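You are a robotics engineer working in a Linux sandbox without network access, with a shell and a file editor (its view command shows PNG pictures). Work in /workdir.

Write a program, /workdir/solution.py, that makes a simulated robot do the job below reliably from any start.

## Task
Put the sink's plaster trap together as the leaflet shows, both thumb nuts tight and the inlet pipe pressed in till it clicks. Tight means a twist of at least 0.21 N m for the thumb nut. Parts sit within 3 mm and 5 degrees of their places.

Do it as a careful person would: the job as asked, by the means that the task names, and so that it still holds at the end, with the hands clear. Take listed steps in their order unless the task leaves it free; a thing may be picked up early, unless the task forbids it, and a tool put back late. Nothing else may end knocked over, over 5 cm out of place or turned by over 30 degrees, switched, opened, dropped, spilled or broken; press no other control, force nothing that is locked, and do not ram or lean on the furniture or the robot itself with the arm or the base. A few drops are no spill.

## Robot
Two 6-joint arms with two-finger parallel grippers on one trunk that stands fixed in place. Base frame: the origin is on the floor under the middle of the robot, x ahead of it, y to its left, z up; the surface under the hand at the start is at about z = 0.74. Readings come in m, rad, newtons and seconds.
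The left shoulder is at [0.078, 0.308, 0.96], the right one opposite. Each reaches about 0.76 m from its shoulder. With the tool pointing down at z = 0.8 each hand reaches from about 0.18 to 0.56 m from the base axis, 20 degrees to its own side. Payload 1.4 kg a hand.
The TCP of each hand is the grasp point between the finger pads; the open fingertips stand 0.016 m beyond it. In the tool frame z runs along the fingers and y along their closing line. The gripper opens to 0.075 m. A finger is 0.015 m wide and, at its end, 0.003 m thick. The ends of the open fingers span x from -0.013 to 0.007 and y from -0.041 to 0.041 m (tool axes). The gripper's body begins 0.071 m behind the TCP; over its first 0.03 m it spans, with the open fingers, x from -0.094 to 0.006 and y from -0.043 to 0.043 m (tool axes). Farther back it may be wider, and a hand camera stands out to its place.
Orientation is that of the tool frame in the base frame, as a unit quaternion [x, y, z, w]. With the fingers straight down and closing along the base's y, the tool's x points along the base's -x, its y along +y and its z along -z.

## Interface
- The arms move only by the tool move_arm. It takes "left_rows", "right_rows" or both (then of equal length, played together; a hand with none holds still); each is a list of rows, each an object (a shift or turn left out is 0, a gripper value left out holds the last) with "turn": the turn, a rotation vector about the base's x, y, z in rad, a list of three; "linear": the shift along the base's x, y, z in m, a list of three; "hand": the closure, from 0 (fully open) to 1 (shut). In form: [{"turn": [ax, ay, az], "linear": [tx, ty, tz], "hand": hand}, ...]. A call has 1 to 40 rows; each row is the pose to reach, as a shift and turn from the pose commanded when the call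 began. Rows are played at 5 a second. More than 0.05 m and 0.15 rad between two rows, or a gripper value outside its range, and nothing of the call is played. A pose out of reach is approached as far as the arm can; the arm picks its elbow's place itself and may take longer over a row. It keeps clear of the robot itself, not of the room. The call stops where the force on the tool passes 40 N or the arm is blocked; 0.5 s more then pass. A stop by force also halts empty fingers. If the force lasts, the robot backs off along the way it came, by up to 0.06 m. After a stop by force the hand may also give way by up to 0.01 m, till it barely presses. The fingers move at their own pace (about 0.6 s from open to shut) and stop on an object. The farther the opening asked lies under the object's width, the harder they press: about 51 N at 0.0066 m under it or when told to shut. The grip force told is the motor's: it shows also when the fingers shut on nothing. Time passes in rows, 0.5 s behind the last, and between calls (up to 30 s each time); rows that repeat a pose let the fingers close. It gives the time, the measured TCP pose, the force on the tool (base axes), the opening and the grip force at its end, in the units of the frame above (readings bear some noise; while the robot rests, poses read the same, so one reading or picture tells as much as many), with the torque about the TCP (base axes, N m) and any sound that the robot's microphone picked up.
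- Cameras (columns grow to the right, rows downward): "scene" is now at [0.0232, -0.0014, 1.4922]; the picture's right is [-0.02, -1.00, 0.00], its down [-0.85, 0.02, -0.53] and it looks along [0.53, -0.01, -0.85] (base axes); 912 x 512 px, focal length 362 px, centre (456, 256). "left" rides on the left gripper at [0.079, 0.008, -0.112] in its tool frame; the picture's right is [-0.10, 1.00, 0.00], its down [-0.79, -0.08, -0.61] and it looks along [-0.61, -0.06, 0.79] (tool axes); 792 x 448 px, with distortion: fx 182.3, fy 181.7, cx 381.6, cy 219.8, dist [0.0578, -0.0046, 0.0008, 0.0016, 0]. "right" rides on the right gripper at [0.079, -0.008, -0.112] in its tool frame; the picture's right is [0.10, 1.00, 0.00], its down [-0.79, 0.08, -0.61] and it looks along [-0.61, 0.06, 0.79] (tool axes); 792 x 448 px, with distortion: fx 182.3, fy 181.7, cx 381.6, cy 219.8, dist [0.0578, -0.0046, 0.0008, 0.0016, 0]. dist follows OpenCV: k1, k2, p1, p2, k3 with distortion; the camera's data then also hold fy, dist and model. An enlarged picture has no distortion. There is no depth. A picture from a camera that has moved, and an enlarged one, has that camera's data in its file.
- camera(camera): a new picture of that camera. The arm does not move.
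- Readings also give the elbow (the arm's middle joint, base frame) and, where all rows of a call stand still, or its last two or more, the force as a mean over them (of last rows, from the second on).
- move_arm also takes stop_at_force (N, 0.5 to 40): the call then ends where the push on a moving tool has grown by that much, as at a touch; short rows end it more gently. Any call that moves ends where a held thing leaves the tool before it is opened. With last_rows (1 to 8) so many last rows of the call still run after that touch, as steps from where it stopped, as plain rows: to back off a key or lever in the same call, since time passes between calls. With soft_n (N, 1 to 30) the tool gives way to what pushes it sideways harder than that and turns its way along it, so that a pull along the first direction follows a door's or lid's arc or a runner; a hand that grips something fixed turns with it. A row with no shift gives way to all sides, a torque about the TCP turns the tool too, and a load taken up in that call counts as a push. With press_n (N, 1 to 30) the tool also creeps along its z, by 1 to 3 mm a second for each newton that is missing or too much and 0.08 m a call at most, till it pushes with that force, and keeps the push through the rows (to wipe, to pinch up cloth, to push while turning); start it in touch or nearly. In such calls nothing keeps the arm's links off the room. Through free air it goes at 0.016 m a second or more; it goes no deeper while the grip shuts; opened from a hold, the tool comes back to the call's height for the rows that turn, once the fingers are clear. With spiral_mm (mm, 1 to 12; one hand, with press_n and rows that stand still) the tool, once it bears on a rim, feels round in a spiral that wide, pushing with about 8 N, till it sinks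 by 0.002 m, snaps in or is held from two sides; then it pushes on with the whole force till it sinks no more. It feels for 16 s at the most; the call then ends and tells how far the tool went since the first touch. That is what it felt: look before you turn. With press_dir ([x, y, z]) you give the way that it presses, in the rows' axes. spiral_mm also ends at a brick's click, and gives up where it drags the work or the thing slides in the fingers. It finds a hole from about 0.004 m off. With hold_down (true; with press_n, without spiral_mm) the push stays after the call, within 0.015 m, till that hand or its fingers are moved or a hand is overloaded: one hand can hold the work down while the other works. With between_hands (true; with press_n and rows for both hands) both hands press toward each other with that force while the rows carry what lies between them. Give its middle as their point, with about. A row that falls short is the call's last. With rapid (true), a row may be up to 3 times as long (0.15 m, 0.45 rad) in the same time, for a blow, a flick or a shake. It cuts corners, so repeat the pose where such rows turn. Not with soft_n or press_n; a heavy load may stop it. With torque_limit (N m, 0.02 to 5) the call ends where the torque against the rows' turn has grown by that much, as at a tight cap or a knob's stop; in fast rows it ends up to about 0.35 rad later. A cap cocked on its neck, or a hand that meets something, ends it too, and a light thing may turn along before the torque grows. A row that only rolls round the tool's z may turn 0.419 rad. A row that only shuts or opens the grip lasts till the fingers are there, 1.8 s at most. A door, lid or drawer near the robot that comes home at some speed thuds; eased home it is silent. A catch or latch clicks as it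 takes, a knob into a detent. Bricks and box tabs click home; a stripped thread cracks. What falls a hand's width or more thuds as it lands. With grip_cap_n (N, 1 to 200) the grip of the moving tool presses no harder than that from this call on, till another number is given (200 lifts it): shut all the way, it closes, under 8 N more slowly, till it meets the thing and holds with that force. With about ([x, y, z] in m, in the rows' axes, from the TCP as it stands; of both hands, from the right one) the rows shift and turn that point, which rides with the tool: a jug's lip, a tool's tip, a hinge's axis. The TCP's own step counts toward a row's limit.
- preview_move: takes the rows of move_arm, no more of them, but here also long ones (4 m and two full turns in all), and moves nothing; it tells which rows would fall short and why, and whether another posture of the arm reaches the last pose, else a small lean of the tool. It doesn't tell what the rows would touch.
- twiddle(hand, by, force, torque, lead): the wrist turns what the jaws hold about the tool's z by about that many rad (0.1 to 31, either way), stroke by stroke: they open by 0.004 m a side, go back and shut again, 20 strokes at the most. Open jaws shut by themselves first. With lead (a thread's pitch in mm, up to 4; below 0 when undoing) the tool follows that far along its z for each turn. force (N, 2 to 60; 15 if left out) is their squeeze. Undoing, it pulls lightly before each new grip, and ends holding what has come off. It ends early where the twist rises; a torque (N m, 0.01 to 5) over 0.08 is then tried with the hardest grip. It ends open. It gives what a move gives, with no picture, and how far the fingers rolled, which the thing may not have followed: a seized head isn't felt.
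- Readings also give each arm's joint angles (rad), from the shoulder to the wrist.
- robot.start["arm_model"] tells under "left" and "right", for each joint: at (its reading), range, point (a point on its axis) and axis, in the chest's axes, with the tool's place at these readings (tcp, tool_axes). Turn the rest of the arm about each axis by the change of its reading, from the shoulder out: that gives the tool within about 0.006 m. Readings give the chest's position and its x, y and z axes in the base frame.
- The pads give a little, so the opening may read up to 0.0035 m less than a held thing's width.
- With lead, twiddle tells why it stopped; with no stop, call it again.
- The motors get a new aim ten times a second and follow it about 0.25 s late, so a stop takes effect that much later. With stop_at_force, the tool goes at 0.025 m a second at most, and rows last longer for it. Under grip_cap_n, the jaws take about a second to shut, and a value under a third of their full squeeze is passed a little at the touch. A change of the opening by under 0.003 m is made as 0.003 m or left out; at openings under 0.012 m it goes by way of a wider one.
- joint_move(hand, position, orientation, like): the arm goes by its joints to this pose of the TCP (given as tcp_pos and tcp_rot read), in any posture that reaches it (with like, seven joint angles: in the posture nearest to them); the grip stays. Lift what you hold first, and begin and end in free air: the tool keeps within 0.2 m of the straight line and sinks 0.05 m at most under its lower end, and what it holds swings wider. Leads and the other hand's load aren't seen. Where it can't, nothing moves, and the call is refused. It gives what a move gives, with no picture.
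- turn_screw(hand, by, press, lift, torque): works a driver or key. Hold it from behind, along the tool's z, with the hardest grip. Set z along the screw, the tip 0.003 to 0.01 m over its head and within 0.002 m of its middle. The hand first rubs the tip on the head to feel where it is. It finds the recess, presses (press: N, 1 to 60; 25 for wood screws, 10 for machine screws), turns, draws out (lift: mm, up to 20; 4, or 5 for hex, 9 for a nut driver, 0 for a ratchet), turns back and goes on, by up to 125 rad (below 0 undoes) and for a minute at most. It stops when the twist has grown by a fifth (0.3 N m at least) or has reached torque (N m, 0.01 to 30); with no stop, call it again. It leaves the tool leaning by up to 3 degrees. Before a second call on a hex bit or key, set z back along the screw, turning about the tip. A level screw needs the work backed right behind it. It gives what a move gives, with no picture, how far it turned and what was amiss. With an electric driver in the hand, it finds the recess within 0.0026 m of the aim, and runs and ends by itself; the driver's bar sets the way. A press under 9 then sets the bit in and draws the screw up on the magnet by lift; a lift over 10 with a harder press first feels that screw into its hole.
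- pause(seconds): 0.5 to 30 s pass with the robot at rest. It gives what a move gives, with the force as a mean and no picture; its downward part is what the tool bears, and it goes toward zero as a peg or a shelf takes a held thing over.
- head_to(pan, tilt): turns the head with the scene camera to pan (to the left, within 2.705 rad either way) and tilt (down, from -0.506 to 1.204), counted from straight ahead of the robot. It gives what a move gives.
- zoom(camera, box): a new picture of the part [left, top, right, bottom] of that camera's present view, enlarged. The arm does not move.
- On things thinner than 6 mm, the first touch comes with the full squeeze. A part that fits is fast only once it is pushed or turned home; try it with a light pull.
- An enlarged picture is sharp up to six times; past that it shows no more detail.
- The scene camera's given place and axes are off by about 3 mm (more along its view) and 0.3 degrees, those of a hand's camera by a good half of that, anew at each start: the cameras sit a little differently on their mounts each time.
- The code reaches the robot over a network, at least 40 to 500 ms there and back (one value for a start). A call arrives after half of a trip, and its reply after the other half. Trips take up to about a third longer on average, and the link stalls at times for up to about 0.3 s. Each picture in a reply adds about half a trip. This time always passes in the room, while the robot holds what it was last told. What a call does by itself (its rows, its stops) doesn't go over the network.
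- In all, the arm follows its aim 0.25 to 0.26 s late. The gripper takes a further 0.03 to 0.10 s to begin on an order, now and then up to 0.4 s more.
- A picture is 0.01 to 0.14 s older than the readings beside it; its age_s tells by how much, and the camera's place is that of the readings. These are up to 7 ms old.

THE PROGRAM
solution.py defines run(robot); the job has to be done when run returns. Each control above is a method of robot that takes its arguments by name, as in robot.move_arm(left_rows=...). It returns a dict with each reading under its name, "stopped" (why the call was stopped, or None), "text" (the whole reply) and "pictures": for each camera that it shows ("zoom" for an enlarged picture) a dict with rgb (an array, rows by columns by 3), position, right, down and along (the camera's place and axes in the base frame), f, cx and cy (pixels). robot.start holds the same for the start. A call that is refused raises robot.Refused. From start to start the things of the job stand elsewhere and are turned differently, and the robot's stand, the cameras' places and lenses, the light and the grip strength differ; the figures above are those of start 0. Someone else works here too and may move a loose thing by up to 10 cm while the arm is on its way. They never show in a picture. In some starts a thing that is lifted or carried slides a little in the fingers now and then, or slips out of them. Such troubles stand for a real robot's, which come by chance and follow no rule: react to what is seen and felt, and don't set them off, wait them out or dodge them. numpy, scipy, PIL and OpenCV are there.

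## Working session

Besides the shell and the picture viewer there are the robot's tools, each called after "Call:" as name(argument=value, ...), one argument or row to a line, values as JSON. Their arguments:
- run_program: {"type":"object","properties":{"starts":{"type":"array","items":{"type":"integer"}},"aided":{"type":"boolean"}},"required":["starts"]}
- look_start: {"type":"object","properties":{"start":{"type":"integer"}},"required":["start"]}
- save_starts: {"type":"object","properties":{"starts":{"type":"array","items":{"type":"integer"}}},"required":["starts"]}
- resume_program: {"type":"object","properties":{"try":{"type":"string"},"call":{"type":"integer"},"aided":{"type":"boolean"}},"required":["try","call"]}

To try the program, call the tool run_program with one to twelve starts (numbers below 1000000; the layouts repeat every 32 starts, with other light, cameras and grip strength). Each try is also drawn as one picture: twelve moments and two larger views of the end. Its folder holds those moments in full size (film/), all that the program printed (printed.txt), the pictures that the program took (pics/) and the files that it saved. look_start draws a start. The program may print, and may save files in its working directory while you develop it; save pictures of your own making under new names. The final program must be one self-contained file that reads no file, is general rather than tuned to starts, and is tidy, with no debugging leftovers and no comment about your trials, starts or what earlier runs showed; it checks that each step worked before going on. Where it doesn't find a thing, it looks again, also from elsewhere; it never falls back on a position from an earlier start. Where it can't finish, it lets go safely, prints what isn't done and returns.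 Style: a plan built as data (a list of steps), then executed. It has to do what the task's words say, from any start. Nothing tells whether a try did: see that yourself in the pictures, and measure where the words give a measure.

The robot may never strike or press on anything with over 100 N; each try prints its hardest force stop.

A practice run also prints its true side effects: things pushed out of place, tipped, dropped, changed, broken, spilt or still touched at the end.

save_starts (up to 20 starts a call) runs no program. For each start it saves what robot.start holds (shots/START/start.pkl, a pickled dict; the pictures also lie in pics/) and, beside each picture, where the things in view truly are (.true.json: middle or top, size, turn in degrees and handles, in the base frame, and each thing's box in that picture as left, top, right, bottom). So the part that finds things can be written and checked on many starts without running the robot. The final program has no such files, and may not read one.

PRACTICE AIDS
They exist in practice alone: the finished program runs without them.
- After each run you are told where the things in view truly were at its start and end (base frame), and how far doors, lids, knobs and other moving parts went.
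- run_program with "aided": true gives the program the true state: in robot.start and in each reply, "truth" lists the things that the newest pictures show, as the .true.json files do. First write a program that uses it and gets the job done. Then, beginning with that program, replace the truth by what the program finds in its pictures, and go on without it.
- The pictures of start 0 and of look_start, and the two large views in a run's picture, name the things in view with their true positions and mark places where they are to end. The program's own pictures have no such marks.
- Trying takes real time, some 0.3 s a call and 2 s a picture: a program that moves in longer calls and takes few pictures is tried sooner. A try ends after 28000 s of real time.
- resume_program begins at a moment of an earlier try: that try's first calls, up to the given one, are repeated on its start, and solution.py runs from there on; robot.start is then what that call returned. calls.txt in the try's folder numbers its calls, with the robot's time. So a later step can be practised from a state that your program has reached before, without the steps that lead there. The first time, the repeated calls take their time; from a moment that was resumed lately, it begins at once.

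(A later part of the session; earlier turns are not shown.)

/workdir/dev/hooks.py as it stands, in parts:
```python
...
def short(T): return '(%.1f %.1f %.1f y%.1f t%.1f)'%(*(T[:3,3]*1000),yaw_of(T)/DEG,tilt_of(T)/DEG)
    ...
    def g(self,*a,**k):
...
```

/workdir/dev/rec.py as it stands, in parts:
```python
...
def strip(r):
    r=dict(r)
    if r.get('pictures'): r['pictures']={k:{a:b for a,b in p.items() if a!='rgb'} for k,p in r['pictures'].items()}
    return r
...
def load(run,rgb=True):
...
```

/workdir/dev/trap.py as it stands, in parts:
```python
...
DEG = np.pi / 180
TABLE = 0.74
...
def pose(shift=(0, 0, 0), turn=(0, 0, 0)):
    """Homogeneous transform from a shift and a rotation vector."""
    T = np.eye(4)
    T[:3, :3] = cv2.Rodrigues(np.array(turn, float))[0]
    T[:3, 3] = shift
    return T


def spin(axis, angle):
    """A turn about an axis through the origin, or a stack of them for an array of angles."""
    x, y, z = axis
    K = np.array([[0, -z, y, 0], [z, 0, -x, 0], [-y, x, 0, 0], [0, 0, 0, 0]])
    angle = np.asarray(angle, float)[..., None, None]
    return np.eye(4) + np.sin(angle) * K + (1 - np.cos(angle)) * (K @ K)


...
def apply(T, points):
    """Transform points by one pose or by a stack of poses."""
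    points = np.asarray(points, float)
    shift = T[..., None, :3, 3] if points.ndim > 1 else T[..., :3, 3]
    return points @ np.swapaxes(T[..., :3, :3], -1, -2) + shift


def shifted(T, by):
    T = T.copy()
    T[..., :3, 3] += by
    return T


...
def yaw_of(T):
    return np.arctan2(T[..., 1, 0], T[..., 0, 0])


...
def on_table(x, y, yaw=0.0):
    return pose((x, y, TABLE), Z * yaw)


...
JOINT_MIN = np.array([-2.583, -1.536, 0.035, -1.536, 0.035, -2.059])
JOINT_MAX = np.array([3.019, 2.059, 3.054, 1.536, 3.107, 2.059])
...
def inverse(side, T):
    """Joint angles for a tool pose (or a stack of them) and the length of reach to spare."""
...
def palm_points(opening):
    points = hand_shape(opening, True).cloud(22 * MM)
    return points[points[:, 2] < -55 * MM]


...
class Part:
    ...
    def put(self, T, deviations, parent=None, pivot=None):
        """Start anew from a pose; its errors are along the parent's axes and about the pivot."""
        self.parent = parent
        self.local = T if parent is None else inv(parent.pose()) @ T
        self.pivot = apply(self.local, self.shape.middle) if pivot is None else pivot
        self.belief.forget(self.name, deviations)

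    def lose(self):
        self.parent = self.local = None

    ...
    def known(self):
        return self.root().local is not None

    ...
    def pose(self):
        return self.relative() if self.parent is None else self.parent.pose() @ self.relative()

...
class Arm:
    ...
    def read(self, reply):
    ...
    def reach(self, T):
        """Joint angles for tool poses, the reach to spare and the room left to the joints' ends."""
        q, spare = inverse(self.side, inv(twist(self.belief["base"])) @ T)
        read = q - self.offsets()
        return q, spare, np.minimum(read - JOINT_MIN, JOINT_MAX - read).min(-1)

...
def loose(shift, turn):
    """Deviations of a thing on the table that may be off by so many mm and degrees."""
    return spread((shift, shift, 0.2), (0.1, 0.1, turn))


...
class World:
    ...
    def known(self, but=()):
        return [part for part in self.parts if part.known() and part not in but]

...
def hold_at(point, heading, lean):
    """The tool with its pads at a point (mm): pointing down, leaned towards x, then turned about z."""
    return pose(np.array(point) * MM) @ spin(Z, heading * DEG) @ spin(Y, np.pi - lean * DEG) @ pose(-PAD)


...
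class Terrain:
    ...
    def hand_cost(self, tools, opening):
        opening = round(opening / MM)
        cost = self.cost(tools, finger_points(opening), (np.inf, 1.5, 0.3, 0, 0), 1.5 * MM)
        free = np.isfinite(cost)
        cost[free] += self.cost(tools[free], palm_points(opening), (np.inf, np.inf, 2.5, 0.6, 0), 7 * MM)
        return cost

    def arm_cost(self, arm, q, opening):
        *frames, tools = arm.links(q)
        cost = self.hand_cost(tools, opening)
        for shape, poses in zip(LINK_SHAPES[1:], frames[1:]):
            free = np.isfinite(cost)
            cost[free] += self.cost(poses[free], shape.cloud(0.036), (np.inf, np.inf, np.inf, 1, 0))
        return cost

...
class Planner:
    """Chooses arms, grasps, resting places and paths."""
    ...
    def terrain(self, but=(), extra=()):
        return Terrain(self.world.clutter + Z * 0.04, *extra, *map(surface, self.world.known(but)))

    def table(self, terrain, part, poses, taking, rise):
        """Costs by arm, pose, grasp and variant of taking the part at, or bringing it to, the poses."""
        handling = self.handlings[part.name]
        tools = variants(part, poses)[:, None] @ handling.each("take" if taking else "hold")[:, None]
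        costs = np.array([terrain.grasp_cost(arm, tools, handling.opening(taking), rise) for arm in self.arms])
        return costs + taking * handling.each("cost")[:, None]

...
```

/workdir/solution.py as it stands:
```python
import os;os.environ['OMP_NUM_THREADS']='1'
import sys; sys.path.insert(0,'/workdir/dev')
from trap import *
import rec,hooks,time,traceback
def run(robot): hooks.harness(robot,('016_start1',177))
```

View /workdir/runs/029_start1/film.png

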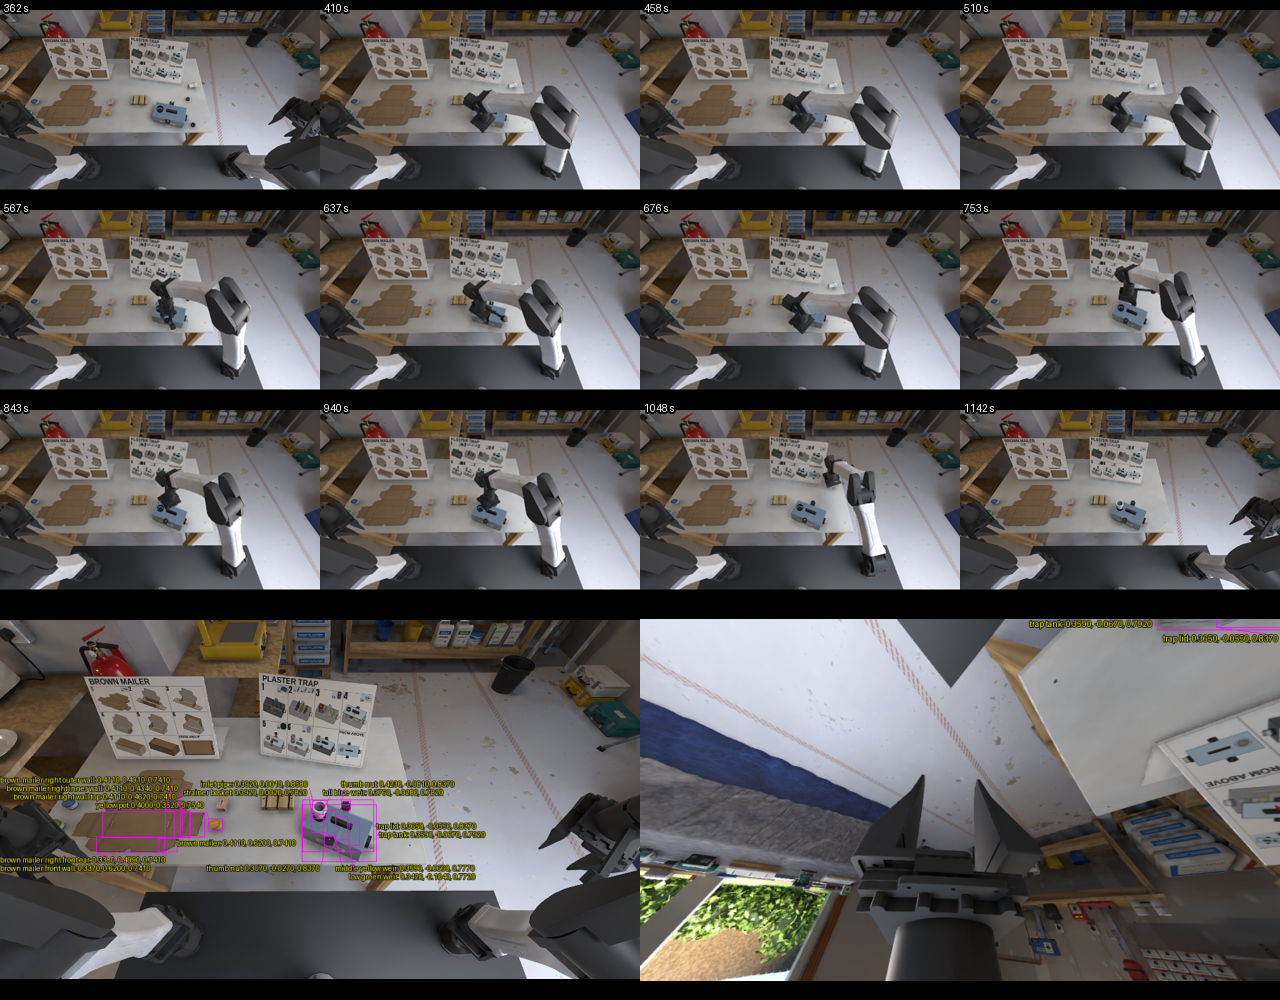

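```bash
cd /workdir/dev; python3 - <<'EOF'
from trap import *
import rec
np.set_printoptions(precision=2,suppress=True,linewidth=170)
L=rec.load('/workdir/runs/029_start1')
import re
lines=open('/workdir/runs/029_start1/log.txt').read().split('\n')
for lo,hi in((316,337),(477,495)):
  for n in range(lo,hi):
    name,kw,r=L[n-177]
    if name!='move_arm': 
        print(n,name,[l.strip()[8:] for l in lines if l.strip().startswith('. #%d '%n) and 'lid' in l]);continue
    T=pose(r['right_tcp_pos'],Rotation.from_quat(r['right_tcp_rot']).as_rotvec());q=inverse('right',T)[0]
    print(n,'rows',len(kw['right_rows']),'t %.1f'%r['t'],'q6 %.1f'%(q[5]/DEG),'yaw %.1f'%(yaw_of(T)/DEG),'p',T[:3,3]*1000,'F',np.array(r['right_wrist_force']),'M',np.array(r['right_torque']),'w %.1f'%(r['right_grip_width']*1000),r.get('heard') or '')
EOF
```

```text
316 rows 1 t 668.7 q6 83.5 yaw 136.0 p [307.8 -37.8 851.3] F [-0.2  1.5  0.9] M [-0.04  0.05 -0.02] w 44.2 
317 rows 31 t 675.5 q6 -82.2 yaw -44.6 p [301.3 -42.8 851.3] F [ 2.4  3.  -0.1] M [ 0.    0.02 -0.04] w 44.2 
318 zoom ['ight lid: sup 0.48 shown 0.73 d [0.2 0.7 0. ] r 0.2', 'ight lid: sup 0.48 shown 0.74 d [ 0.2  0.8 -0.1] r 0.2']
319 rows 2 t 676.9 q6 -82.1 yaw -44.6 p [301.7 -41.5 851. ] F [2.  0.4 1.6] M [-0.06  0.03 -0.03] w 44.2 
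320 rows 1 t 677.9 q6 -82.2 yaw -44.4 p [301.2 -41.7 851.1] F [ 0.6  2.1 -0.1] M [-0.35  0.25 -0.05] w 25.0 
321 rows 4 t 679.5 q6 -82.3 yaw -44.2 p [299.7 -41.4 849.8] F [2.  2.  9.8] M [-0.12  0.16 -0.08] w 25.0 
322 rows 10 t 682.2 q6 -41.4 yaw -87.4 p [301.4 -39.3 850.3] F [-0.2  1.  10.7] M [-0.14  0.16  0.25] w 25.0 
323 rows 3 t 683.6 q6 -41.4 yaw -87.6 p [302.1 -39.4 851.3] F [-1.5 -1.6  0.6] M [-0.13 -0.12 -0.04] w 25.0 
324 rows 1 t 684.6 q6 -41.3 yaw -87.6 p [303.1 -38.1 851.1] F [0.2 0.9 1.3] M [-0.05 -0.06 -0.06] w 44.2 
325 rows 3 t 685.9 q6 -25.5 yaw -104.5 p [299.4 -41.7 852.8] F [-3.  -2.3 -0.6] M [0.02 0.   0.04] w 44.2 
326 zoom ['ight lid: sup 0.59 shown 0.70 d [ 1.1 -5.2 -0.4] r 5.0']
327 rows 2 t 687.2 q6 -25.6 yaw -105.0 p [302.5 -41.9 852.5] F [-3.3 -2.1 -0.1] M [ 0.03 -0.03  0.03] w 44.2 
328 rows 1 t 688.3 q6 -25.6 yaw -105.0 p [302.2 -42.  852.6] F [-3.1 -2.5  0.3] M [ 0.09 -0.04  0.02] w 26.6 
329 rows 4 t 689.7 q6 -25.5 yaw -105.0 p [300.8 -40.6 850. ] F [-0.1 -0.1 26.2] M [-0.04 -0.12  0.04] w 26.6 
330 rows 3 t 691.0 q6 -14.3 yaw -117.5 p [301.3 -39.9 849.4] F [-0.5 -0.4 20.7] M [-0.09 -0.45  0.26] w 26.9 
331 rows 3 t 692.2 q6 -0.6 yaw -132.6 p [301.6 -38.2 848.3] F [ 1.4 -0.2 24.4] M [0.02 0.24 0.28] w 26.6 
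332 rows 3 t 693.6 q6 14.0 yaw -149.1 p [302.  -37.6 846.8] F [ 2.   2.9 18.2] M [-0.23 -0.42  0.15] w 25.3 
333 rows 3 t 694.9 q6 24.7 yaw -160.7 p [301.2 -36.3 846.6] F [ 1.8  0.2 18. ] M [ 0.06 -0.17  0.66] w 25.0 
334 rows 3 t 696.1 q6 24.4 yaw -160.1 p [299.4 -34.6 848.6] F [2.1 3.1 2.3] M [-0.45  0.22 -0.03] w 25.0 
335 rows 1 t 697.1 q6 24.3 yaw -160.1 p [299.8 -35.5 847.6] F [-0.8 -0.8  1.4] M [-0.01  0.01  0.01] w 44.2 
336 rows 4 t 698.6 q6 24.3 yaw -160.1 p [298.6 -36.5 875. ] F [-2.5 -1.2 -2.7] M [ 0.06 -0.09 -0.01] w 44.2 
477 rows 1 t 1005.5 q6 84.9 yaw 119.7 p [425.7 -83.7 853.7] F [-3.4 -1.3 -0.7] M [ 0.03  0.06 -0.03] w 44.2 
478 rows 33 t 1012.8 q6 -82.9 yaw -60.8 p [417.9 -86.5 852.6] F [ 6.6  3.4 -0.7] M [-0.07  0.09 -0.03] w 44.2 
479 zoom ['ight lid: sup 0.57 shown 0.39 d [1.7 0.7 0.3] r 0.5']
480 rows 2 t 1014.1 q6 -83.1 yaw -60.7 p [419.5 -85.9 853. ] F [-3.1 -1.5  1. ] M [ 0.    0.04 -0.07] w 44.2 
481 rows 1 t 1015.1 q6 -83.1 yaw -60.7 p [419.2 -85.9 853. ] F [-3.4 -2.5 -0.8] M [ 0.03 -0.22 -0.02] w 25.0 
482 rows 4 t 1016.6 q6 -83.0 yaw -60.7 p [418.6 -85.2 851.6] F [-2.2 -1.2  9.5] M [-0.06  0.28 -0.01] w 25.0 
483 rows 10 t 1019.2 q6 -42.3 yaw -103.1 p [419.1 -84.9 852. ] F [-1.4 -1.7  8.6] M [0.03 0.2  0.42] w 25.0 
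484 rows 3 t 1020.4 q6 -42.4 yaw -102.8 p [418.7 -85.1 853.6] F [-5.1 -1.7 -1.3] M [ 0.02  0.04 -0.01] w 25.0 
485 rows 1 t 1021.5 q6 -42.7 yaw -102.6 p [419.2 -84.9 853.2] F [-2.8 -1.   0. ] M [ 0.04  0.   -0.05] w 44.2 
486 rows 4 t 1022.9 q6 -25.8 yaw -121.1 p [418.1 -84.5 855. ] F [-5.1 -2.2 -0.9] M [-0.02 -0.03  0.06] w 44.2 
487 zoom ['ight lid: sup 0.55 shown 0.60 d [ 3.1  1.4 -0.2] r 3.0']
488 rows 2 t 1024.2 q6 -25.8 yaw -121.3 p [420.1 -85.5 853.9] F [-4.1 -3.  -1.1] M [ 0.   -0.04  0.03] w 44.2 
489 rows 1 t 1025.8 q6 -25.6 yaw -121.4 p [420.  -85.3 853.9] F [-3.9 -2.9 -0.5] M [ 0.01 -0.08  0.05] w 26.6 
490 rows 4 t 1027.2 q6 -25.6 yaw -121.4 p [420.2 -84.8 850.7] F [-0.3  1.3 23.6] M [0.06 0.01 0.1 ] w 26.6 
491 rows 3 t 1028.4 q6 -14.7 yaw -133.0 p [420.8 -84.  849.7] F [-3.6 -2.3 22.6] M [0.09 0.13 0.45] w 26.6 
492 rows 3 t 1029.7 q6 -14.8 yaw -132.6 p [419.6 -83.4 853.1] F [-7.2 -4.5  0. ] M [ 0.01 -0.28 -0.02] w 26.6 
493 rows 1 t 1030.7 q6 -14.8 yaw -132.6 p [420.  -83.1 849.7] F [-3.9 -2.5 -0.7] M [ 0.    0.05 -0.03] w 43.8 
494 rows 5 t 1032.3 q6 -15.0 yaw -132.5 p [421.3 -82.8 877.9] F [ 1.7  2.4 -2.1] M [ 0.03 -0.03  0.01] w 43.8 
```

```bash
cd /workdir; for r in 022 023 024; do echo == $r; cat runs/${r}_*/solution.py | tail -n +5 | cut -c1-220; done | head -80; grep -hE "^ *(>>|TRUTH)" runs/024_*/log.txt | cut -c1-170 | tail -70
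```

```text
== 022
RESUME=('021_start1',289)
def run(robot):
    sys.stdout=open('log.txt','w',buffering=1);os.mkdir('ov');hooks.install('ov');robot=rec.Recorder(robot)
    f,hop=hooks.restore(*RESUME,robot);w=f.world
    try:
        arm,part,step=hop.arm,hop.part,hop.step
        def tell(r,what):
            print(hooks.armstate(arm,r,what),'tq %.2f %.2f %.2f'%tuple(r['right_torque']),'behind',(inverse(arm.side,arm.commanded)[0]-arm.read_joints)/DEG,'tilt %.1f q6 %.0f'%(tilt_of(arm.pose()@spin(Y,np.pi))/DEG,arm.j
        T0=arm.target()
        def tool(a,dz): return shifted(T0,Z*dz)@pose(-X*.001)@spin(Z,a*DEG)@pose(X*.001)
        for dz in (-.008,-.016,-.024):
            tell(arm.follow([arm.solve(tool(0,dz))]*4,free=False),'press')
        for a in list(range(10,41,10))+list(range(44,125,4)):
            r=arm.follow([arm.solve(tool(a-k,dz)) for k in (3,2,1,0,0,0)],free=False);tell(r,'nudge %d'%a)
            if r['stopped'] or r['right_torque'][2]>1.3: break
    except Exception: traceback.print_exc(file=sys.stdout)
== 023
RESUME=('021_start1',289)
from stiff import jac
K=np.array([80,80,80,10,10,10.])
def run(robot):
    sys.stdout=open('log.txt','w',buffering=1);os.mkdir('ov');hooks.install('ov');robot=rec.Recorder(robot)
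    f,hop=hooks.restore(*RESUME,robot);w=f.world
    try:
        arm,part,step=hop.arm,hop.part,hop.step
        def tell(r,what):
            print(hooks.armstate(arm,r,what),'tq %.2f %.2f %.2f'%tuple(r['right_torque']),'behind',(inverse(arm.side,arm.commanded)[0]-arm.read_joints)/DEG,'tilt %.1f q6 %.0f'%(tilt_of(arm.pose()@spin(Y,np.pi))/DEG,arm.j
        T0=arm.target()
        def tool(a): return T0@pose(-X*.001)@spin(Z,a*DEG)@pose(X*.001)
        def joints(a,F=0):
            q=arm.solve(tool(a));return q+jac(arm.side,q).T@np.r_[0,0,-F,0,0,0]/K
        tell(arm.follow([joints(a) for a in 50*eased(8)],free=False),'first')
        arm.grip(.04);arm.follow([joints(a) for a in 50-55*eased(8)],free=False);arm.grip(0);print()
        for F in (7,14,20):
            tell(arm.follow([joints(-5,F)]*4,free=False),'press')
        for a in list(range(5,90,6)):
            r=arm.follow([joints(a-k,F) for k in (4,2,1,0,0,0)],free=False);tell(r,'nudge %d'%a)
            if r['stopped'] or r['right_torque'][2]>1.3: break
    except Exception: traceback.print_exc(file=sys.stdout)
== 024
RESUME=('021_start1',289)
from stiff import jac
K=np.array([80,80,80,10,10,10.])
def run(robot):
    sys.stdout=open('log.txt','w',buffering=1);os.mkdir('ov');hooks.install('ov');robot=rec.Recorder(robot)
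    f,hop=hooks.restore(*RESUME,robot);w=f.world
    try:
        arm,part,step=hop.arm,hop.part,hop.step
        def tell(r,what):
            T=w.call('camera',camera='scene')['truth'];tank=[t for t in T if t['name']=='trap tank'][0];nut=[t for t in T if t['name']=='thumb nut' and t['centre'][2]>.8][0]
            print('>',what,'at',arm.pose()[:3,3]*1000,'F',np.array(r['right_wrist_force']),'tq %.2f %.2f %.2f'%tuple(r['right_torque']),'b6 %.1f'%((inverse(arm.side,arm.commanded)[0]-arm.read_joints)[5]/DEG),'tilt %.1f q
        def tool(a): return f.tank.pose()@shifted(hop.goal,Z*.024)@spin(Z,-a*DEG)@spin(Y,np.pi)@pose(X*.001)
        def joints(a,F=0):
            q=arm.solve(tool(a));force=-Z*F;lever=f.tank.pose()[:3,1]*.015
            return q+jac(arm.side,q).T@np.r_[force,np.cross(lever,force)]/K
        for stroke in range(3):
            arm.grip(.04);arm.slide(tool(-30),free=False)
            w.belief.doubt('tank',loose(4,6));w.look(arm.side,[w.lid,f.tank,part]);arm.slide(tool(-30),free=False);arm.grip(0)
            tell(arm.follow([joints(-30,F) for F in (5,10,15,20,25,25,25)],free=False),'press');F=25
            for a in range(-20,41,10):
                r=arm.follow([joints(a-k,F) for k in (8,6,4,2,0,0,0)],free=False);tell(r,'nudge %d'%a)
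                if r['stopped']: break
            arm.follow([joints(a-3,F) for F in (25,20,15,10,5,0)],free=False)
    except Exception: traceback.print_exc(file=sys.stdout)
```

```bash
cd /workdir; grep -hE "^> " runs/024_*/log.txt | tr -s ' ' | cut -c1-150; echo; grep -hE "nudge|press" runs/023_*/log.txt | tr -s ' ' | sed 's/err \[[^]]*\]//; s/#[0-9]* r at//' | cut -c1-150;  grep -hE "TRUTH|^ *> " runs/025_*/log.txt | tr -s ' ' | cut -c1-150 | tail -22
```

```text
> press at [280.38 -39.65 848.74] F [ 1.8 1.5 24.5] tq -0.22 -0.29 0.09 b6 0.2 tilt 0.9 q6 -26 w 26.6 tank -102.0 0 rel 127.0 
> nudge -20 at [281.48 -38.17 850.04] F [-0.3 0.5 24.4] tq -0.21 -0.17 0.07 b6 1.0 tilt 0.7 q6 -17 w 26.6 tank -102.0 0 rel 118.0 
> nudge -10 at [281.32 -38.12 849.96] F [ 0.9 0.4 24.9] tq -0.11 -0.13 0.12 b6 1.2 tilt 0.8 q6 -9 w 26.6 tank -102.0 0 rel 108.0 
> nudge 0 at [280.84 -37.93 850.01] F [-0.6 -0.5 26.3] tq -0.01 -0.24 0.16 b6 1.0 tilt 0.6 q6 0 w 26.6 tank -102.0 0 rel 98.0 
> nudge 10 at [280.39 -39.28 849.08] F [ 2.3 2.9 24.2] tq -0.38 -0.07 0.16 b6 1.3 tilt 0.7 q6 9 w 26.6 tank -102.0 0 rel 88.0 
> nudge 20 at [281.51 -38.7 849.97] F [ 0.9 0.9 23.3] tq -0.24 -0.06 0.24 b6 1.7 tilt 0.3 q6 18 w 26.6 tank -102.0 0 rel 79.0 
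> nudge 30 at [281.4 -38.95 849.77] F [ 0.2 2.1 22.2] tq -0.16 -0.05 0.25 b6 1.9 tilt 0.2 q6 26 w 26.6 tank -102.0 0 rel 70.0 
> nudge 40 at [281.08 -38.91 849.11] F [ 0.8 1.8 17.6] tq -0.19 -0.23 0.20 b6 1.8 tilt 0.2 q6 36 w 26.6 tank -102.0 0 rel 61.0 
> press at [276.66 -37.07 847.78] F [ 1.9 -0.3 22.3] tq -0.02 -0.24 -0.01 b6 -0.5 tilt 1.1 q6 -25 w 25.3 tank -102.0 0 rel 63.0 
> nudge -20 at [278.3 -38.06 847.09] F [-0.4 -0.9 22.3] tq -0.14 -0.46 0.23 b6 1.9 tilt 1.1 q6 -18 w 25.0 tank -102.0 0 rel 59.0 
> nudge -10 at [278.13 -37.62 846.48] F [-0.1 -0.5 21.9] tq -0.22 -0.08 0.31 b6 2.2 tilt 1.2 q6 -10 w 25.0 tank -102.0 0 rel 51.0 
> nudge 0 at [277.58 -37.58 845.83] F [ 0.8 -0.1 24.7] tq -0.10 0.22 0.33 b6 2.1 tilt 1.2 q6 -0 w 25.3 tank -102.0 0 rel 41.0 
> nudge 10 at [276.43 -37.31 845.52] F [-0.6 2.3 20.1] tq -0.29 -0.44 0.44 b6 3.0 tilt 1.2 q6 8 w 25.3 tank -103.0 0 rel 34.0 
> nudge 20 at [277.69 -37.68 845.24] F [-0.5 4.5 18.4] tq -0.66 -0.77 0.52 b6 2.8 tilt 0.7 q6 17 w 25.3 tank -109.0 0 rel 30.0 
> nudge 30 at [279.33 -38.54 844.51] F [ 0. 3.4 15.1] tq -0.45 -0.44 0.44 b6 2.8 tilt 0.6 q6 26 w 25.3 tank -113.0 0 rel 24.0 
> nudge 40 at [282.73 -40.18 844. ] F [ 4.3 2.7 19.8] tq -0.33 0.09 0.44 b6 2.6 tilt 1.1 q6 35 w 25.3 tank -122.0 1 rel 22.0 
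> press at [278. -37.8 847.51] F [ 1.1 1.5 24.4] tq -0.14 -0.28 -0.10 b6 -0.4 tilt 0.8 q6 -26 w 26.6 tank -122.0 0 rel 22.0 
> nudge -20 at [280.28 -37.54 847.35] F [-0.9 -0.6 21.6] tq -0.07 -0.10 0.28 b6 2.4 tilt 0.6 q6 -19 w 26.2 tank -122.0 0 rel 22.0 
> nudge -10 at [281.04 -36.57 846.45] F [ 0.1 0.7 20.9] tq -0.19 -0.08 0.35 b6 2.5 tilt 0.5 q6 -10 w 25.0 tank -122.0 0 rel 22.0 
> nudge 0 at [284.6 -38.04 846.26] F [-0.8 -1.8 21.5] tq 0.00 -0.20 0.47 b6 3.9 tilt 0.3 q6 -2 w 25.0 tank -128.0 1 rel 22.0 
> nudge 10 at [288.46 -40.19 845.63] F [ 3.4 1.4 22.4] tq -0.16 -0.20 0.44 b6 3.7 tilt 1.5 q6 7 w 25.0 tank -138.0 2 rel 22.0 
> nudge 20 at [290.42 -41.37 845.6 ] F [ 3. 1.3 20.5] tq -0.25 0.02 0.33 b6 2.8 tilt 2.8 q6 16 w 25.0 tank -149.0 2 rel 22.0 
> nudge 30 at [290.94 -40.96 845.37] F [ 1.9 0.4 21. ] tq 0.07 -0.23 0.33 b6 2.6 tilt 2.8 q6 26 w 25.0 tank -159.0 2 rel 22.0 
> nudge 40 at [290.83 -41.15 844.96] F [ 2.3 2. 18.1] tq -0.88 0.09 0.35 b6 2.3 tilt 2.9 q6 35 w 25.0 tank -168.0 1 rel 21.0 

press  [280.89 -37.5 847.97]  F [ 0.2 -0.1 8.6] w 25.0 tq 0.09 0.14 -0.01 behind [ 0.04 1.73 1.53 -1.99 -1.24 -0.49] tilt 0.2 q6 -35
press  [280.79 -37.51 847.26]  F [ 1.2 1.5 16.2] w 25.0 tq 0.11 0.06 0.01 behind [ 0.08 3.34 2.39 -3.27 -2.16 -0.45] tilt 0.3 q6 -35
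press  [280.6 -37.8 846.54]  F [ 1.1 0.7 22.5] w 25.0 tq 0.10 -0.07 -0.06 behind [ 0.13 4.69 3.14 -4.47 -2.9 -0.23] tilt 0.4 q6 -35
nudge 5  [280.9 -38.33 846.66]  F [-2.1 -2.1 19. ] w 25.0 tq 0.16 -0.07 0.30 behind [-0.61 4.82 1.99 -4.69 -1.94 2.18] tilt 0.4 q6 -28
nudge 11  [281. -38.47 846.77]  F [-1.1 0.1 16.8] w 25.0 tq 0.02 0.05 0.37 behind [-0.63 4.69 2.18 -5.07 -1.42 2.92] tilt 0.5 q6 -23
nudge 17  [282.04 -38.25 846.58]  F [-1.9 -1.3 17.5] w 25.0 tq 0.11 -0.02 0.39 behind [-0.54 4.46 2.48 -5.22 -1.06 2.81] tilt 0.5 q6 -17
nudge 23  [284.39 -39.25 846.45]  F [-0.5 -1.3 18.6] w 25.0 tq 0.05 0.00 0.40 behind [-0.35 4.53 2.37 -4.97 -0.92 3.45] tilt 0.5 q6 -13
nudge 29  [286.68 -39.86 846.25]  F [-1.9 -2.9 17.9] w 25.0 tq 0.01 -0.03 0.40 behind [-0.34 4.55 2.33 -4.65 -1.19 3.41] tilt 1.2 q6 -7
nudge 35  [288.85 -41.07 845.84]  F [-1.3 -2.1 18. ] w 25.0 tq 0.02 -0.14 0.39 behind [-0.21 4.4 2.47 -4.59 -1.39 3.13] tilt 1.9 q6 -2
nudge 41  [290.52 -42.1 845.97]  F [-0.1 -1.1 17.2] w 25.0 tq -0.05 0.03 0.38 behind [-0.33 4.21 2.76 -4.46 -1.81 3.35] tilt 2.8 q6 3
nudge 47  [290.36 -42.02 846.09]  F [ 2.4 0.6 22.3] w 25.0 tq -0.08 0.25 0.17 behind [-0.25 3.75 3.31 -4.34 -1.47 2.08] tilt 2.9 q6 10
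nudge 53  [290.55 -41.54 846.21]  F [ 1.6 0.3 17.6] w 25.0 tq -0.20 -0.07 0.19 behind [-0.25 3.69 2.93 -3.73 -0.99 2.05] tilt 3.0 q6 15
nudge 59  [290.6 -41.23 846.15]  F [ 0.8 -0.6 18.4] w 25.0 tq -0.19 -0.08 0.21 behind [-0.3 3.73 2.93 -3.55 -0.72 1.69] tilt 3.2 q6 21
nudge 65  [291.08 -41.57 846.27]  F [ 2.7 -0.3 18.8] w 25.0 tq 0.04 0.15 0.19 behind [-0.19 3.98 2.67 -3.07 -0.2 2.02] tilt 3.2 q6 26
nudge 71  [291.75 -41.67 846.21]  F [ 1.5 2.1 14.3] w 25.0 tq -0.48 0.03 0.25 behind [-0.15 3.78 3. -3.08 0.16 2.41] tilt 3.2 q6 31
nudge 77  [291.87 -40.84 845.77]  F [ 2.1 -0.5 19.7] w 25.0 tq 0.19 0.00 0.22 behind [-0.34 3.71 3.1 -2.77 0.18 1.91] tilt 3.6 q6 37
nudge 83  [292.21 -40.98 846.07]  F [ 0.5 0.7 13. ] w 25.0 tq -0.40 -0.09 0.26 behind [-0.09 3.73 3.17 -2.43 0.97 2.19] tilt 3.3 q6 42
nudge 89  [293.06 -41.76 845.95]  F [ 1.2 0.2 14.3] w 25.0 tq -0.25 0.13 0.27 behind [-0.02 3.71 3.24 -2.11 1. 2.07] tilt 3.5 q6 48
> roll 90 twist 0.10 b6 1.05 tz 0.08 z -2.5 w 25.0 h 92.7
> roll -45 twist 0.09 b6 1.05 tz 0.07 z -2.8 w 25.0 h 92.2
> roll 0 twist 0.10 b6 0.80 tz 0.12 z -3.0 w 25.0 h 92.2
> roll 45 twist 0.08 b6 0.99 tz 0.06 z -2.5 w 25.0 h 92.2
> roll 90 twist 0.09 b6 0.99 tz 0.07 z -2.9 w 25.0 h 92.2
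> roll -45 twist 0.06 b6 0.77 tz 0.06 z -2.9 w 25.0 h 91.7
> roll 0 twist 0.06 b6 0.55 tz 0.08 z -3.1 w 25.0 h 91.7
> roll 45 twist 0.08 b6 0.71 tz 0.10 z -3.1 w 25.0 h 91.7
> roll 90 twist 0.06 b6 0.72 tz 0.06 z -3.5 w 25.0 h 91.7
> roll -45 twist 0.07 b6 0.92 tz 0.04 z -2.8 w 25.3 h 90.9
> roll 0 twist 0.08 b6 0.95 tz 0.05 z -2.6 w 25.0 h 90.9
> roll 45 twist 0.06 b6 0.85 tz 0.04 z -2.7 w 25.0 h 90.9
> roll 90 twist 0.05 b6 0.48 tz 0.08 z -3.0 w 25.0 h 90.9
> roll -45 twist 0.09 b6 0.90 tz 0.08 z -2.6 w 25.0 h 90.4
> roll 0 twist 0.09 b6 1.02 tz 0.06 z -2.7 w 25.0 h 90.4
> roll 45 twist 0.06 b6 0.52 tz 0.09 z -2.7 w 25.0 h 90.4
> roll 90 twist 0.02 b6 0.38 tz 0.04 z -3.0 w 25.0 h 90.4
> roll -45 twist 0.21 b6 1.60 tz 0.21 z -2.2 w 25.3 h 89.6
> roll -15 twist 0.30 b6 2.38 tz 0.25 z -2.5 w 26.6 h 89.7
> roll 0 twist 0.33 b6 2.47 tz 0.29 z -2.6 w 26.6 h 89.7
> roll 15 twist 0.34 b6 2.40 tz 0.33 z -3.0 w 26.9 h 89.7
> roll 30 twist 0.49 b6 3.10 tz 0.51 z -3.3 w 26.6 h 89.7
```

```bash
cd /workdir/dev; ls /tmp/009_start*.pkl; cat tstock.py | head -30; python3 - <<'EOF'
import pickle
from trap import *
w=pickle.load(open('/tmp/009_start2.pkl','rb'))
import hooks
for p in w.known(): print(p.name,hooks.short(p.pose()))
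print(w.table[1],hooks.short(w.table[0]))
EOF
time python3 tplan.py -v 2 3 7 8 11 13
```

```text
/tmp/009_start1.pkl
/tmp/009_start11.pkl
/tmp/009_start13.pkl
/tmp/009_start2.pkl
/tmp/009_start3.pkl
/tmp/009_start5.pkl
/tmp/009_start7.pkl
/tmp/009_start8.pkl
import os;os.environ['OMP_NUM_THREADS']='1'
import sys,time,pickle,io,contextlib
from trap import *
import hooks,fake
from PIL import Image
hooks.install()
for run in sys.argv[1:]:
    f=fake.Fake('/workdir/runs/'+run);w=World(f);t=time.time();buf=io.StringIO()
    with contextlib.redirect_stdout(buf):
        w.turn_head(0,1);w.take_stock()
    open('/tmp/'+run+'.txt','w').write(buf.getvalue())
    print(run,'%.0fs'%(time.time()-t),'missing',[p.name for p in w.parts if p.local is None],'table',w.table[1].ravel()*1000,'clutter',len(w.clutter),'leaflet',w.leaflet.local is not None and hooks.short(w.leaflet.pose()))
    v=w.overview();C=inv(w.camera_pose('scene',v.reported));fr,(lo,hi)=w.table
    ring=np.vstack([np.linspace(a,b,80) for a,b in(([*lo,0],[lo[0],hi[1],0]),([*lo,0],[hi[0],lo[1],0]),([*hi,0],[lo[0],hi[1],0]),([*hi,0],[hi[0],lo[1],0]))])
    hooks.overlay(v,[(v.outline(p.shape,C@p.pose(),.006)[1],(255,0,255)) for p in w.known()]+[(v.pixels(C@fr,ring),(0,255,0)),(v.pixels(C,w.clutter),(0,0,255))],'/tmp/'+run+'.jpg')
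    w.robot=None;pickle.dump(w,open('/tmp/'+run+'.pkl','wb'))
tank (484.8 -66.0 740.1 y-179.1 t0.1)
lid (511.4 137.1 739.9 y180.0 t0.3)
blue weir (689.9 0.6 746.0 y0.2 t0.0)
yellow weir (649.5 0.1 746.1 y0.5 t0.3)
green weir (729.8 0.8 746.0 y0.7 t0.0)
basket (266.7 -229.1 739.9 y-0.0 t0.3)
first nut (268.4 58.9 740.0 y0.0 t0.0)
second nut (350.4 165.7 740.0 y0.0 t0.0)
pipe (293.0 -8.7 756.0 y-139.0 t83.1)
rack (690.6 -0.2 740.0 y0.4 t0.1)
leaflet (547.0 -187.5 739.9 y176.7 t28.5)
[[ 0.2 -0.2]
 [ 0.9  0.2]] (0.0 0.0 740.0 y0.4 t0.0)
== 2 (11 hops, 3s) L:tank(30 s57)>380,-30,y-119(30 s208) L:blue(70 skew25 s20)>seat+30(70 s331) L:yellow(60 skew25 s38)>seat+45(60 s284) NONE green weir(729.8 0.8 746.0 y0.7 t0.0) R:basket(30 s343)>seat(30 s132) L:lid(0 s31)>seat(0 s64) R:first(0 s83)>seat(0 s76) L:second(0 s175)>235,35,up(0 s205) R:second(0 s114)>seat(0 s33) L:pipe(43 s55)>260,175,up(40 s333) L:pipe(10 s286)>seat(10 s58)
== 3 (12 hops, 2s) L:lid(30 s68)>410,175,y-90(30 s184) R:tank(30 s45)>455,-120,y-147(30 s85) L:blue(40 s132)>seat+15(40 s70) L:yellow(30 s79)>seat+15(30 s40) L:green(30 s103)>seat(30 s49) R:basket(20 s167)>seat(20 s74) R:lid(45 s64)>seat(45 s234) R:first(0 s181)>seat(0 s49) R:second(0 s44)>seat(0 s34) R:pipe(19 s27)>560,-231,ly(20 s61) R:pipe(53 s235)>485,-245,up(30 s141) R:pipe(20 s135)>seat(20 s54)
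== 7 (12 hops, 3s) R:basket(10 s64)>460,-245,up(10 s121) L:lid(0 s37)>410,315,y90(0 s183) L:tank(40 s62)>405,0,y-90(40 s197) L:blue(20 s68)>seat(20 s120) L:yellow(20 s60)>seat(20 s94) L:green(20 s79)>seat(20 s66) R:basket(20 s164)>seat(20 s65) L:lid(0 s180)>seat(0 s41) R:first(0 s11)>seat(0 s66) NONE second nut(696.5 -196.4 740.0 y0.0 t0.0) R:pipe(27 s51)>385,175,up(60 s63) L:pipe(10 s179)>seat(10 s83)
== 8 (13 hops, 2s) L:blue(40 s163)>seat+15(40 s38) L:lid(0 s65)>410,350,y-90(0 s183) L:tank(30 s50)>405,90,y-96(30 s249) L:yellow(20 s69)>seat(20 s156) L:green(20 s83)>seat(20 s137) L:basket(40 s60)>seat(40 s163) L:lid(0 s183)>seat(0 s92) R:first(0 s39)>360,-105,up(0 s147) L:first(0 s34)>seat(0 s126) NONE second nut(692.0 -151.0 740.0 y-0.0 t0.0) R:pipe(23 s33)>399,-200,ly(23 s248) L:pipe(45 s125)>385,315,up(40 s248) L:pipe(0 s160)>seat(0 s124)
== 11 (11 hops, 2s) R:tank(10 s70)>355,-90,y-160(10 s169) NONE blue weir(696.9 0.7 746.0 y-0.3 t0.0) L:yellow(60 skew25 s30)>seat+45(60 s267) NONE green weir(736.5 0.4 746.0 y-0.3 t0.0) R:basket(10 s54)>seat(10 s103) L:lid(45 s30)>seat(45 s60) L:first(0 s213)>seat(0 s50) R:second(15 s134)>260,0,up(15 s194) R:second(0 s153)>seat(0 s123) L:pipe(53 s103)>260,35,up(30 s229) R:pipe(10 s138)>seat(10 s80)
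== 13 (10 hops, 2s) L:lid(0 s28)>335,210,y-90(0 s250) R:tank(10 s41)>380,-60,y-119(10 s143) L:blue(20 s88)>seat(20 s95) L:yellow(20 s70)>seat(20 s83) L:green(20 s108)>seat(20 s68) R:basket(10 s141)>seat(10 s69) L:lid(0 s255)>seat(0 s52) R:first(0 s179)>seat(0 s96) R:second(0 s43)>seat(0 s48) NONE pipe(800.9 -92.5 756.0 y-94.6 t83.0)
real	0m36.852s
user	1m5.357s
sys	0m2.889s
```

```bash
cd /workdir/dev; python3 - <<'EOF'
import pickle,json,glob
from trap import *
import hooks
for k in range(16):
    T=json.load(open('/workdir/shots/%d/pics/000_scene.true.json'%k));T=T if isinstance(T,list) else T['things']
    print(k,' '.join('%s(%.0f,%.0f)'%(t['name'].replace('thumb ','').replace('trap ','').replace(' weir','').split()[-1],t['centre'][0]*1000,t['centre'][1]*1000) for t in T if any(n in t['name'] for n in('weir','trap','nut','pipe','basket'))))
w=pickle.load(open('/tmp/009_start11.pkl','rb'));P=Planner(w);g=w.weirs[2]
for wr in w.weirs[:2]: wr.lose()
for x in (.66,.70,.74):
  g.put(shifted(on_table(x,0),Z*.006),loose(1,1));ter=P.terrain();arm=w.arms['left'];print('x',x,'base',w.belief['base'][:3]*1000)
  for side in(1,-1):
    out=[]
    for lean in (40,50,55,60,65,70,80):
        best=None
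        for sk in range(0,70):
            for sg in(1,-1):
              for v in(0,np.pi):
                T=g.pose()@spin(Z,v)@hold_at((0,-38*side,47),90+sg*sk,side*lean)
                q,sp,room=arm.reach(T)
                if sp>.003 and room>.08 and not best: best=(sk,ter.hand_cost(T[None],.025)[0],ter.arm_cost(arm,q[None],.025)[0])
        out.append('%d:%s'%(lean,best and '%d/%.1f/%.1f'%best))
    print('  side',side,*out)
EOF
```

```text
0 tank(561,-47) blue(500,150) yellow(500,110) green(500,190) basket(476,-218) lid(382,-42) nut(394,-247) nut(404,-185) pipe(588,-231)
1 tank(559,-57) blue(500,150) yellow(500,110) green(500,190) basket(543,-284) lid(381,-44) nut(509,-204) nut(312,-212) pipe(631,-254)
2 tank(481,-65) blue(700,0) yellow(660,0) green(740,0) basket(275,-226) lid(521,138) nut(362,168) nut(279,62) pipe(281,-25) leaflet(549,-281)
3 tank(626,-49) blue(550,150) yellow(550,110) green(550,190) basket(458,-274) lid(437,-61) nut(389,-266) nut(537,-273) pipe(634,-262)
4 tank(578,-50) blue(500,150) yellow(500,110) green(500,190) basket(495,-245) lid(387,-53) nut(308,-245) nut(385,-215) pipe(658,-279)
5 tank(539,-48) blue(450,150) yellow(450,110) green(450,190) basket(515,-216) lid(306,-51) nut(571,-292) nut(321,-223) pipe(408,-239)
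6 tank(494,-82) blue(700,0) yellow(660,0) green(740,0) basket(315,-90) lid(517,121) nut(371,137) nut(239,135) pipe(293,78) leaflet(579,-307)
7 tank(627,2) blue(550,200) yellow(550,160) green(550,240) basket(489,-133) lid(429,-1) nut(588,-195) nut(694,-196) pipe(379,-187)
8 tank(619,18) blue(550,250) yellow(550,210) green(550,290) basket(482,-105) lid(428,54) nut(533,-171) nut(690,-155) pipe(601,-154)
9 tank(530,-57) blue(450,150) yellow(450,110) green(450,190) basket(482,-238) lid(329,-79) nut(244,-243) nut(619,-224) pipe(343,-231)
10 tank(574,-50) blue(500,200) yellow(500,160) green(500,240) basket(586,-232) lid(367,-18) nut(303,-191) nut(432,-152) pipe(359,-214)
11 tank(463,-69) blue(700,0) yellow(660,0) green(740,0) basket(343,77) lid(727,158) nut(306,166) nut(307,-13) pipe(444,86) leaflet(521,-313)
12 tank(523,-58) blue(450,150) yellow(450,110) green(450,190) basket(570,-272) lid(338,-45) nut(327,-205) nut(366,-303) pipe(444,-267)
13 tank(576,-117) blue(500,100) yellow(500,60) green(500,140) basket(446,-265) lid(372,-72) nut(376,-278) nut(534,-328) pipe(653,-274)
14 tank(523,-61) blue(450,150) yellow(450,110) green(450,190) basket(450,-256) lid(338,-45) nut(335,-251) nut(394,-194) pipe(582,-253)
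15 tank(574,-1) blue(500,200) yellow(500,160) green(500,240) basket(625,-162) lid(374,4) nut(573,-228) nut(506,-207) pipe(385,-186)
x 0.66 base [0. 0. 0.]
  side 1 40:54/inf/inf 50:26/1.5/1.5 55:20/1.5/1.5 60:16/1.5/1.5 65:13/4.0/4.0 70:11/inf/inf 80:6/inf/inf
  side -1 40:None 50:None 55:None 60:None 65:None 70:None 80:None
x 0.7 base [0. 0. 0.]
  side 1 40:None 50:55/inf/inf 55:40/inf/inf 60:32/inf/inf 65:27/4.0/4.0 70:23/inf/inf 80:19/inf/inf
  side -1 40:None 50:None 55:None 60:None 65:None 70:None 80:None
x 0.74 base [0. 0. 0.]
  side 1 40:None 50:None 55:None 60:None 65:50/inf/inf 70:42/inf/inf 80:36/inf/inf
  side -1 40:None 50:None 55:None 60:None 65:None 70:None 80:None
```

```bash
cd /workdir/dev; python3 - <<'EOF'
import pickle,json,glob
from trap import *
import hooks
for x,y in((.694,-.196),(.690,-.155),(.72,-.15)):
  out=[]
  for lean in (40,45,50,53,56,60,65):
    best=(-1,0)
    for h in range(-90,91,5):
        T=on_table(x,y)@hold_at((0,0,11.5),h,lean);q,sp=inverse('right',T)
        if (q>JOINT_MIN+.08).all() and (q<JOINT_MAX-.08).all(): best=max(best,(sp,h))
    out.append('%d: spare %.0f h%d clear %.0f'%(lean,best[0]*1000,best[1],(apply(T,palm_points(48))[:,2].min()-TABLE)*1000))
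  print(x,y,*out,sep=' | ')
for s in('7','8'):
  w=pickle.load(open('/tmp/009_start%s.pkl'%s,'rb'))
  print([p.name+hooks.short(p.pose()) for p in (*w.nuts,w.pipe,w.basket,w.leaflet,w.tank) if p.known()])
EOF
```

```text
0.694 | -0.196 | 40: spare 21 h10 clear 36 | 45: spare 40 h10 clear 22 | 50: spare 57 h10 clear 8 | 53: spare 66 h10 clear 0 | 56: spare 75 h10 clear -8 | 60: spare 85 h10 clear -19 | 65: spare 96 h10 clear -32
0.69 | -0.155 | 40: spare 17 h15 clear 36 | 45: spare 36 h15 clear 22 | 50: spare 53 h15 clear 8 | 53: spare 62 h15 clear 0 | 56: spare 71 h15 clear -8 | 60: spare 81 h15 clear -19 | 65: spare 92 h15 clear -32
0.72 | -0.15 | 40: spare -13 h15 clear 36 | 45: spare 5 h15 clear 22 | 50: spare 22 h15 clear 8 | 53: spare 32 h15 clear 0 | 56: spare 40 h15 clear -8 | 60: spare 51 h15 clear -19 | 65: spare 62 h15 clear -32
['first nut(590.6 -195.6 740.0 y0.0 t0.0)', 'second nut(696.5 -196.4 740.0 y0.0 t0.0)', 'pipe(352.9 -188.1 756.0 y-0.4 t83.0)', 'basket(492.6 -134.0 740.0 y-0.2 t0.1)', 'tank(629.2 15.1 740.0 y-90.1 t0.2)']
['first nut(535.7 -167.1 740.0 y0.0 t0.0)', 'second nut(692.0 -151.0 740.0 y-0.0 t0.0)', 'pipe(584.2 -127.8 755.9 y-49.1 t83.0)', 'basket(484.8 -100.4 740.0 y-0.2 t0.1)', 'leaflet(764.6 120.7 740.2 y-97.1 t28.6)', 'tank(622.5 35.6 739.9 y-96.5 t0.2)']
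```

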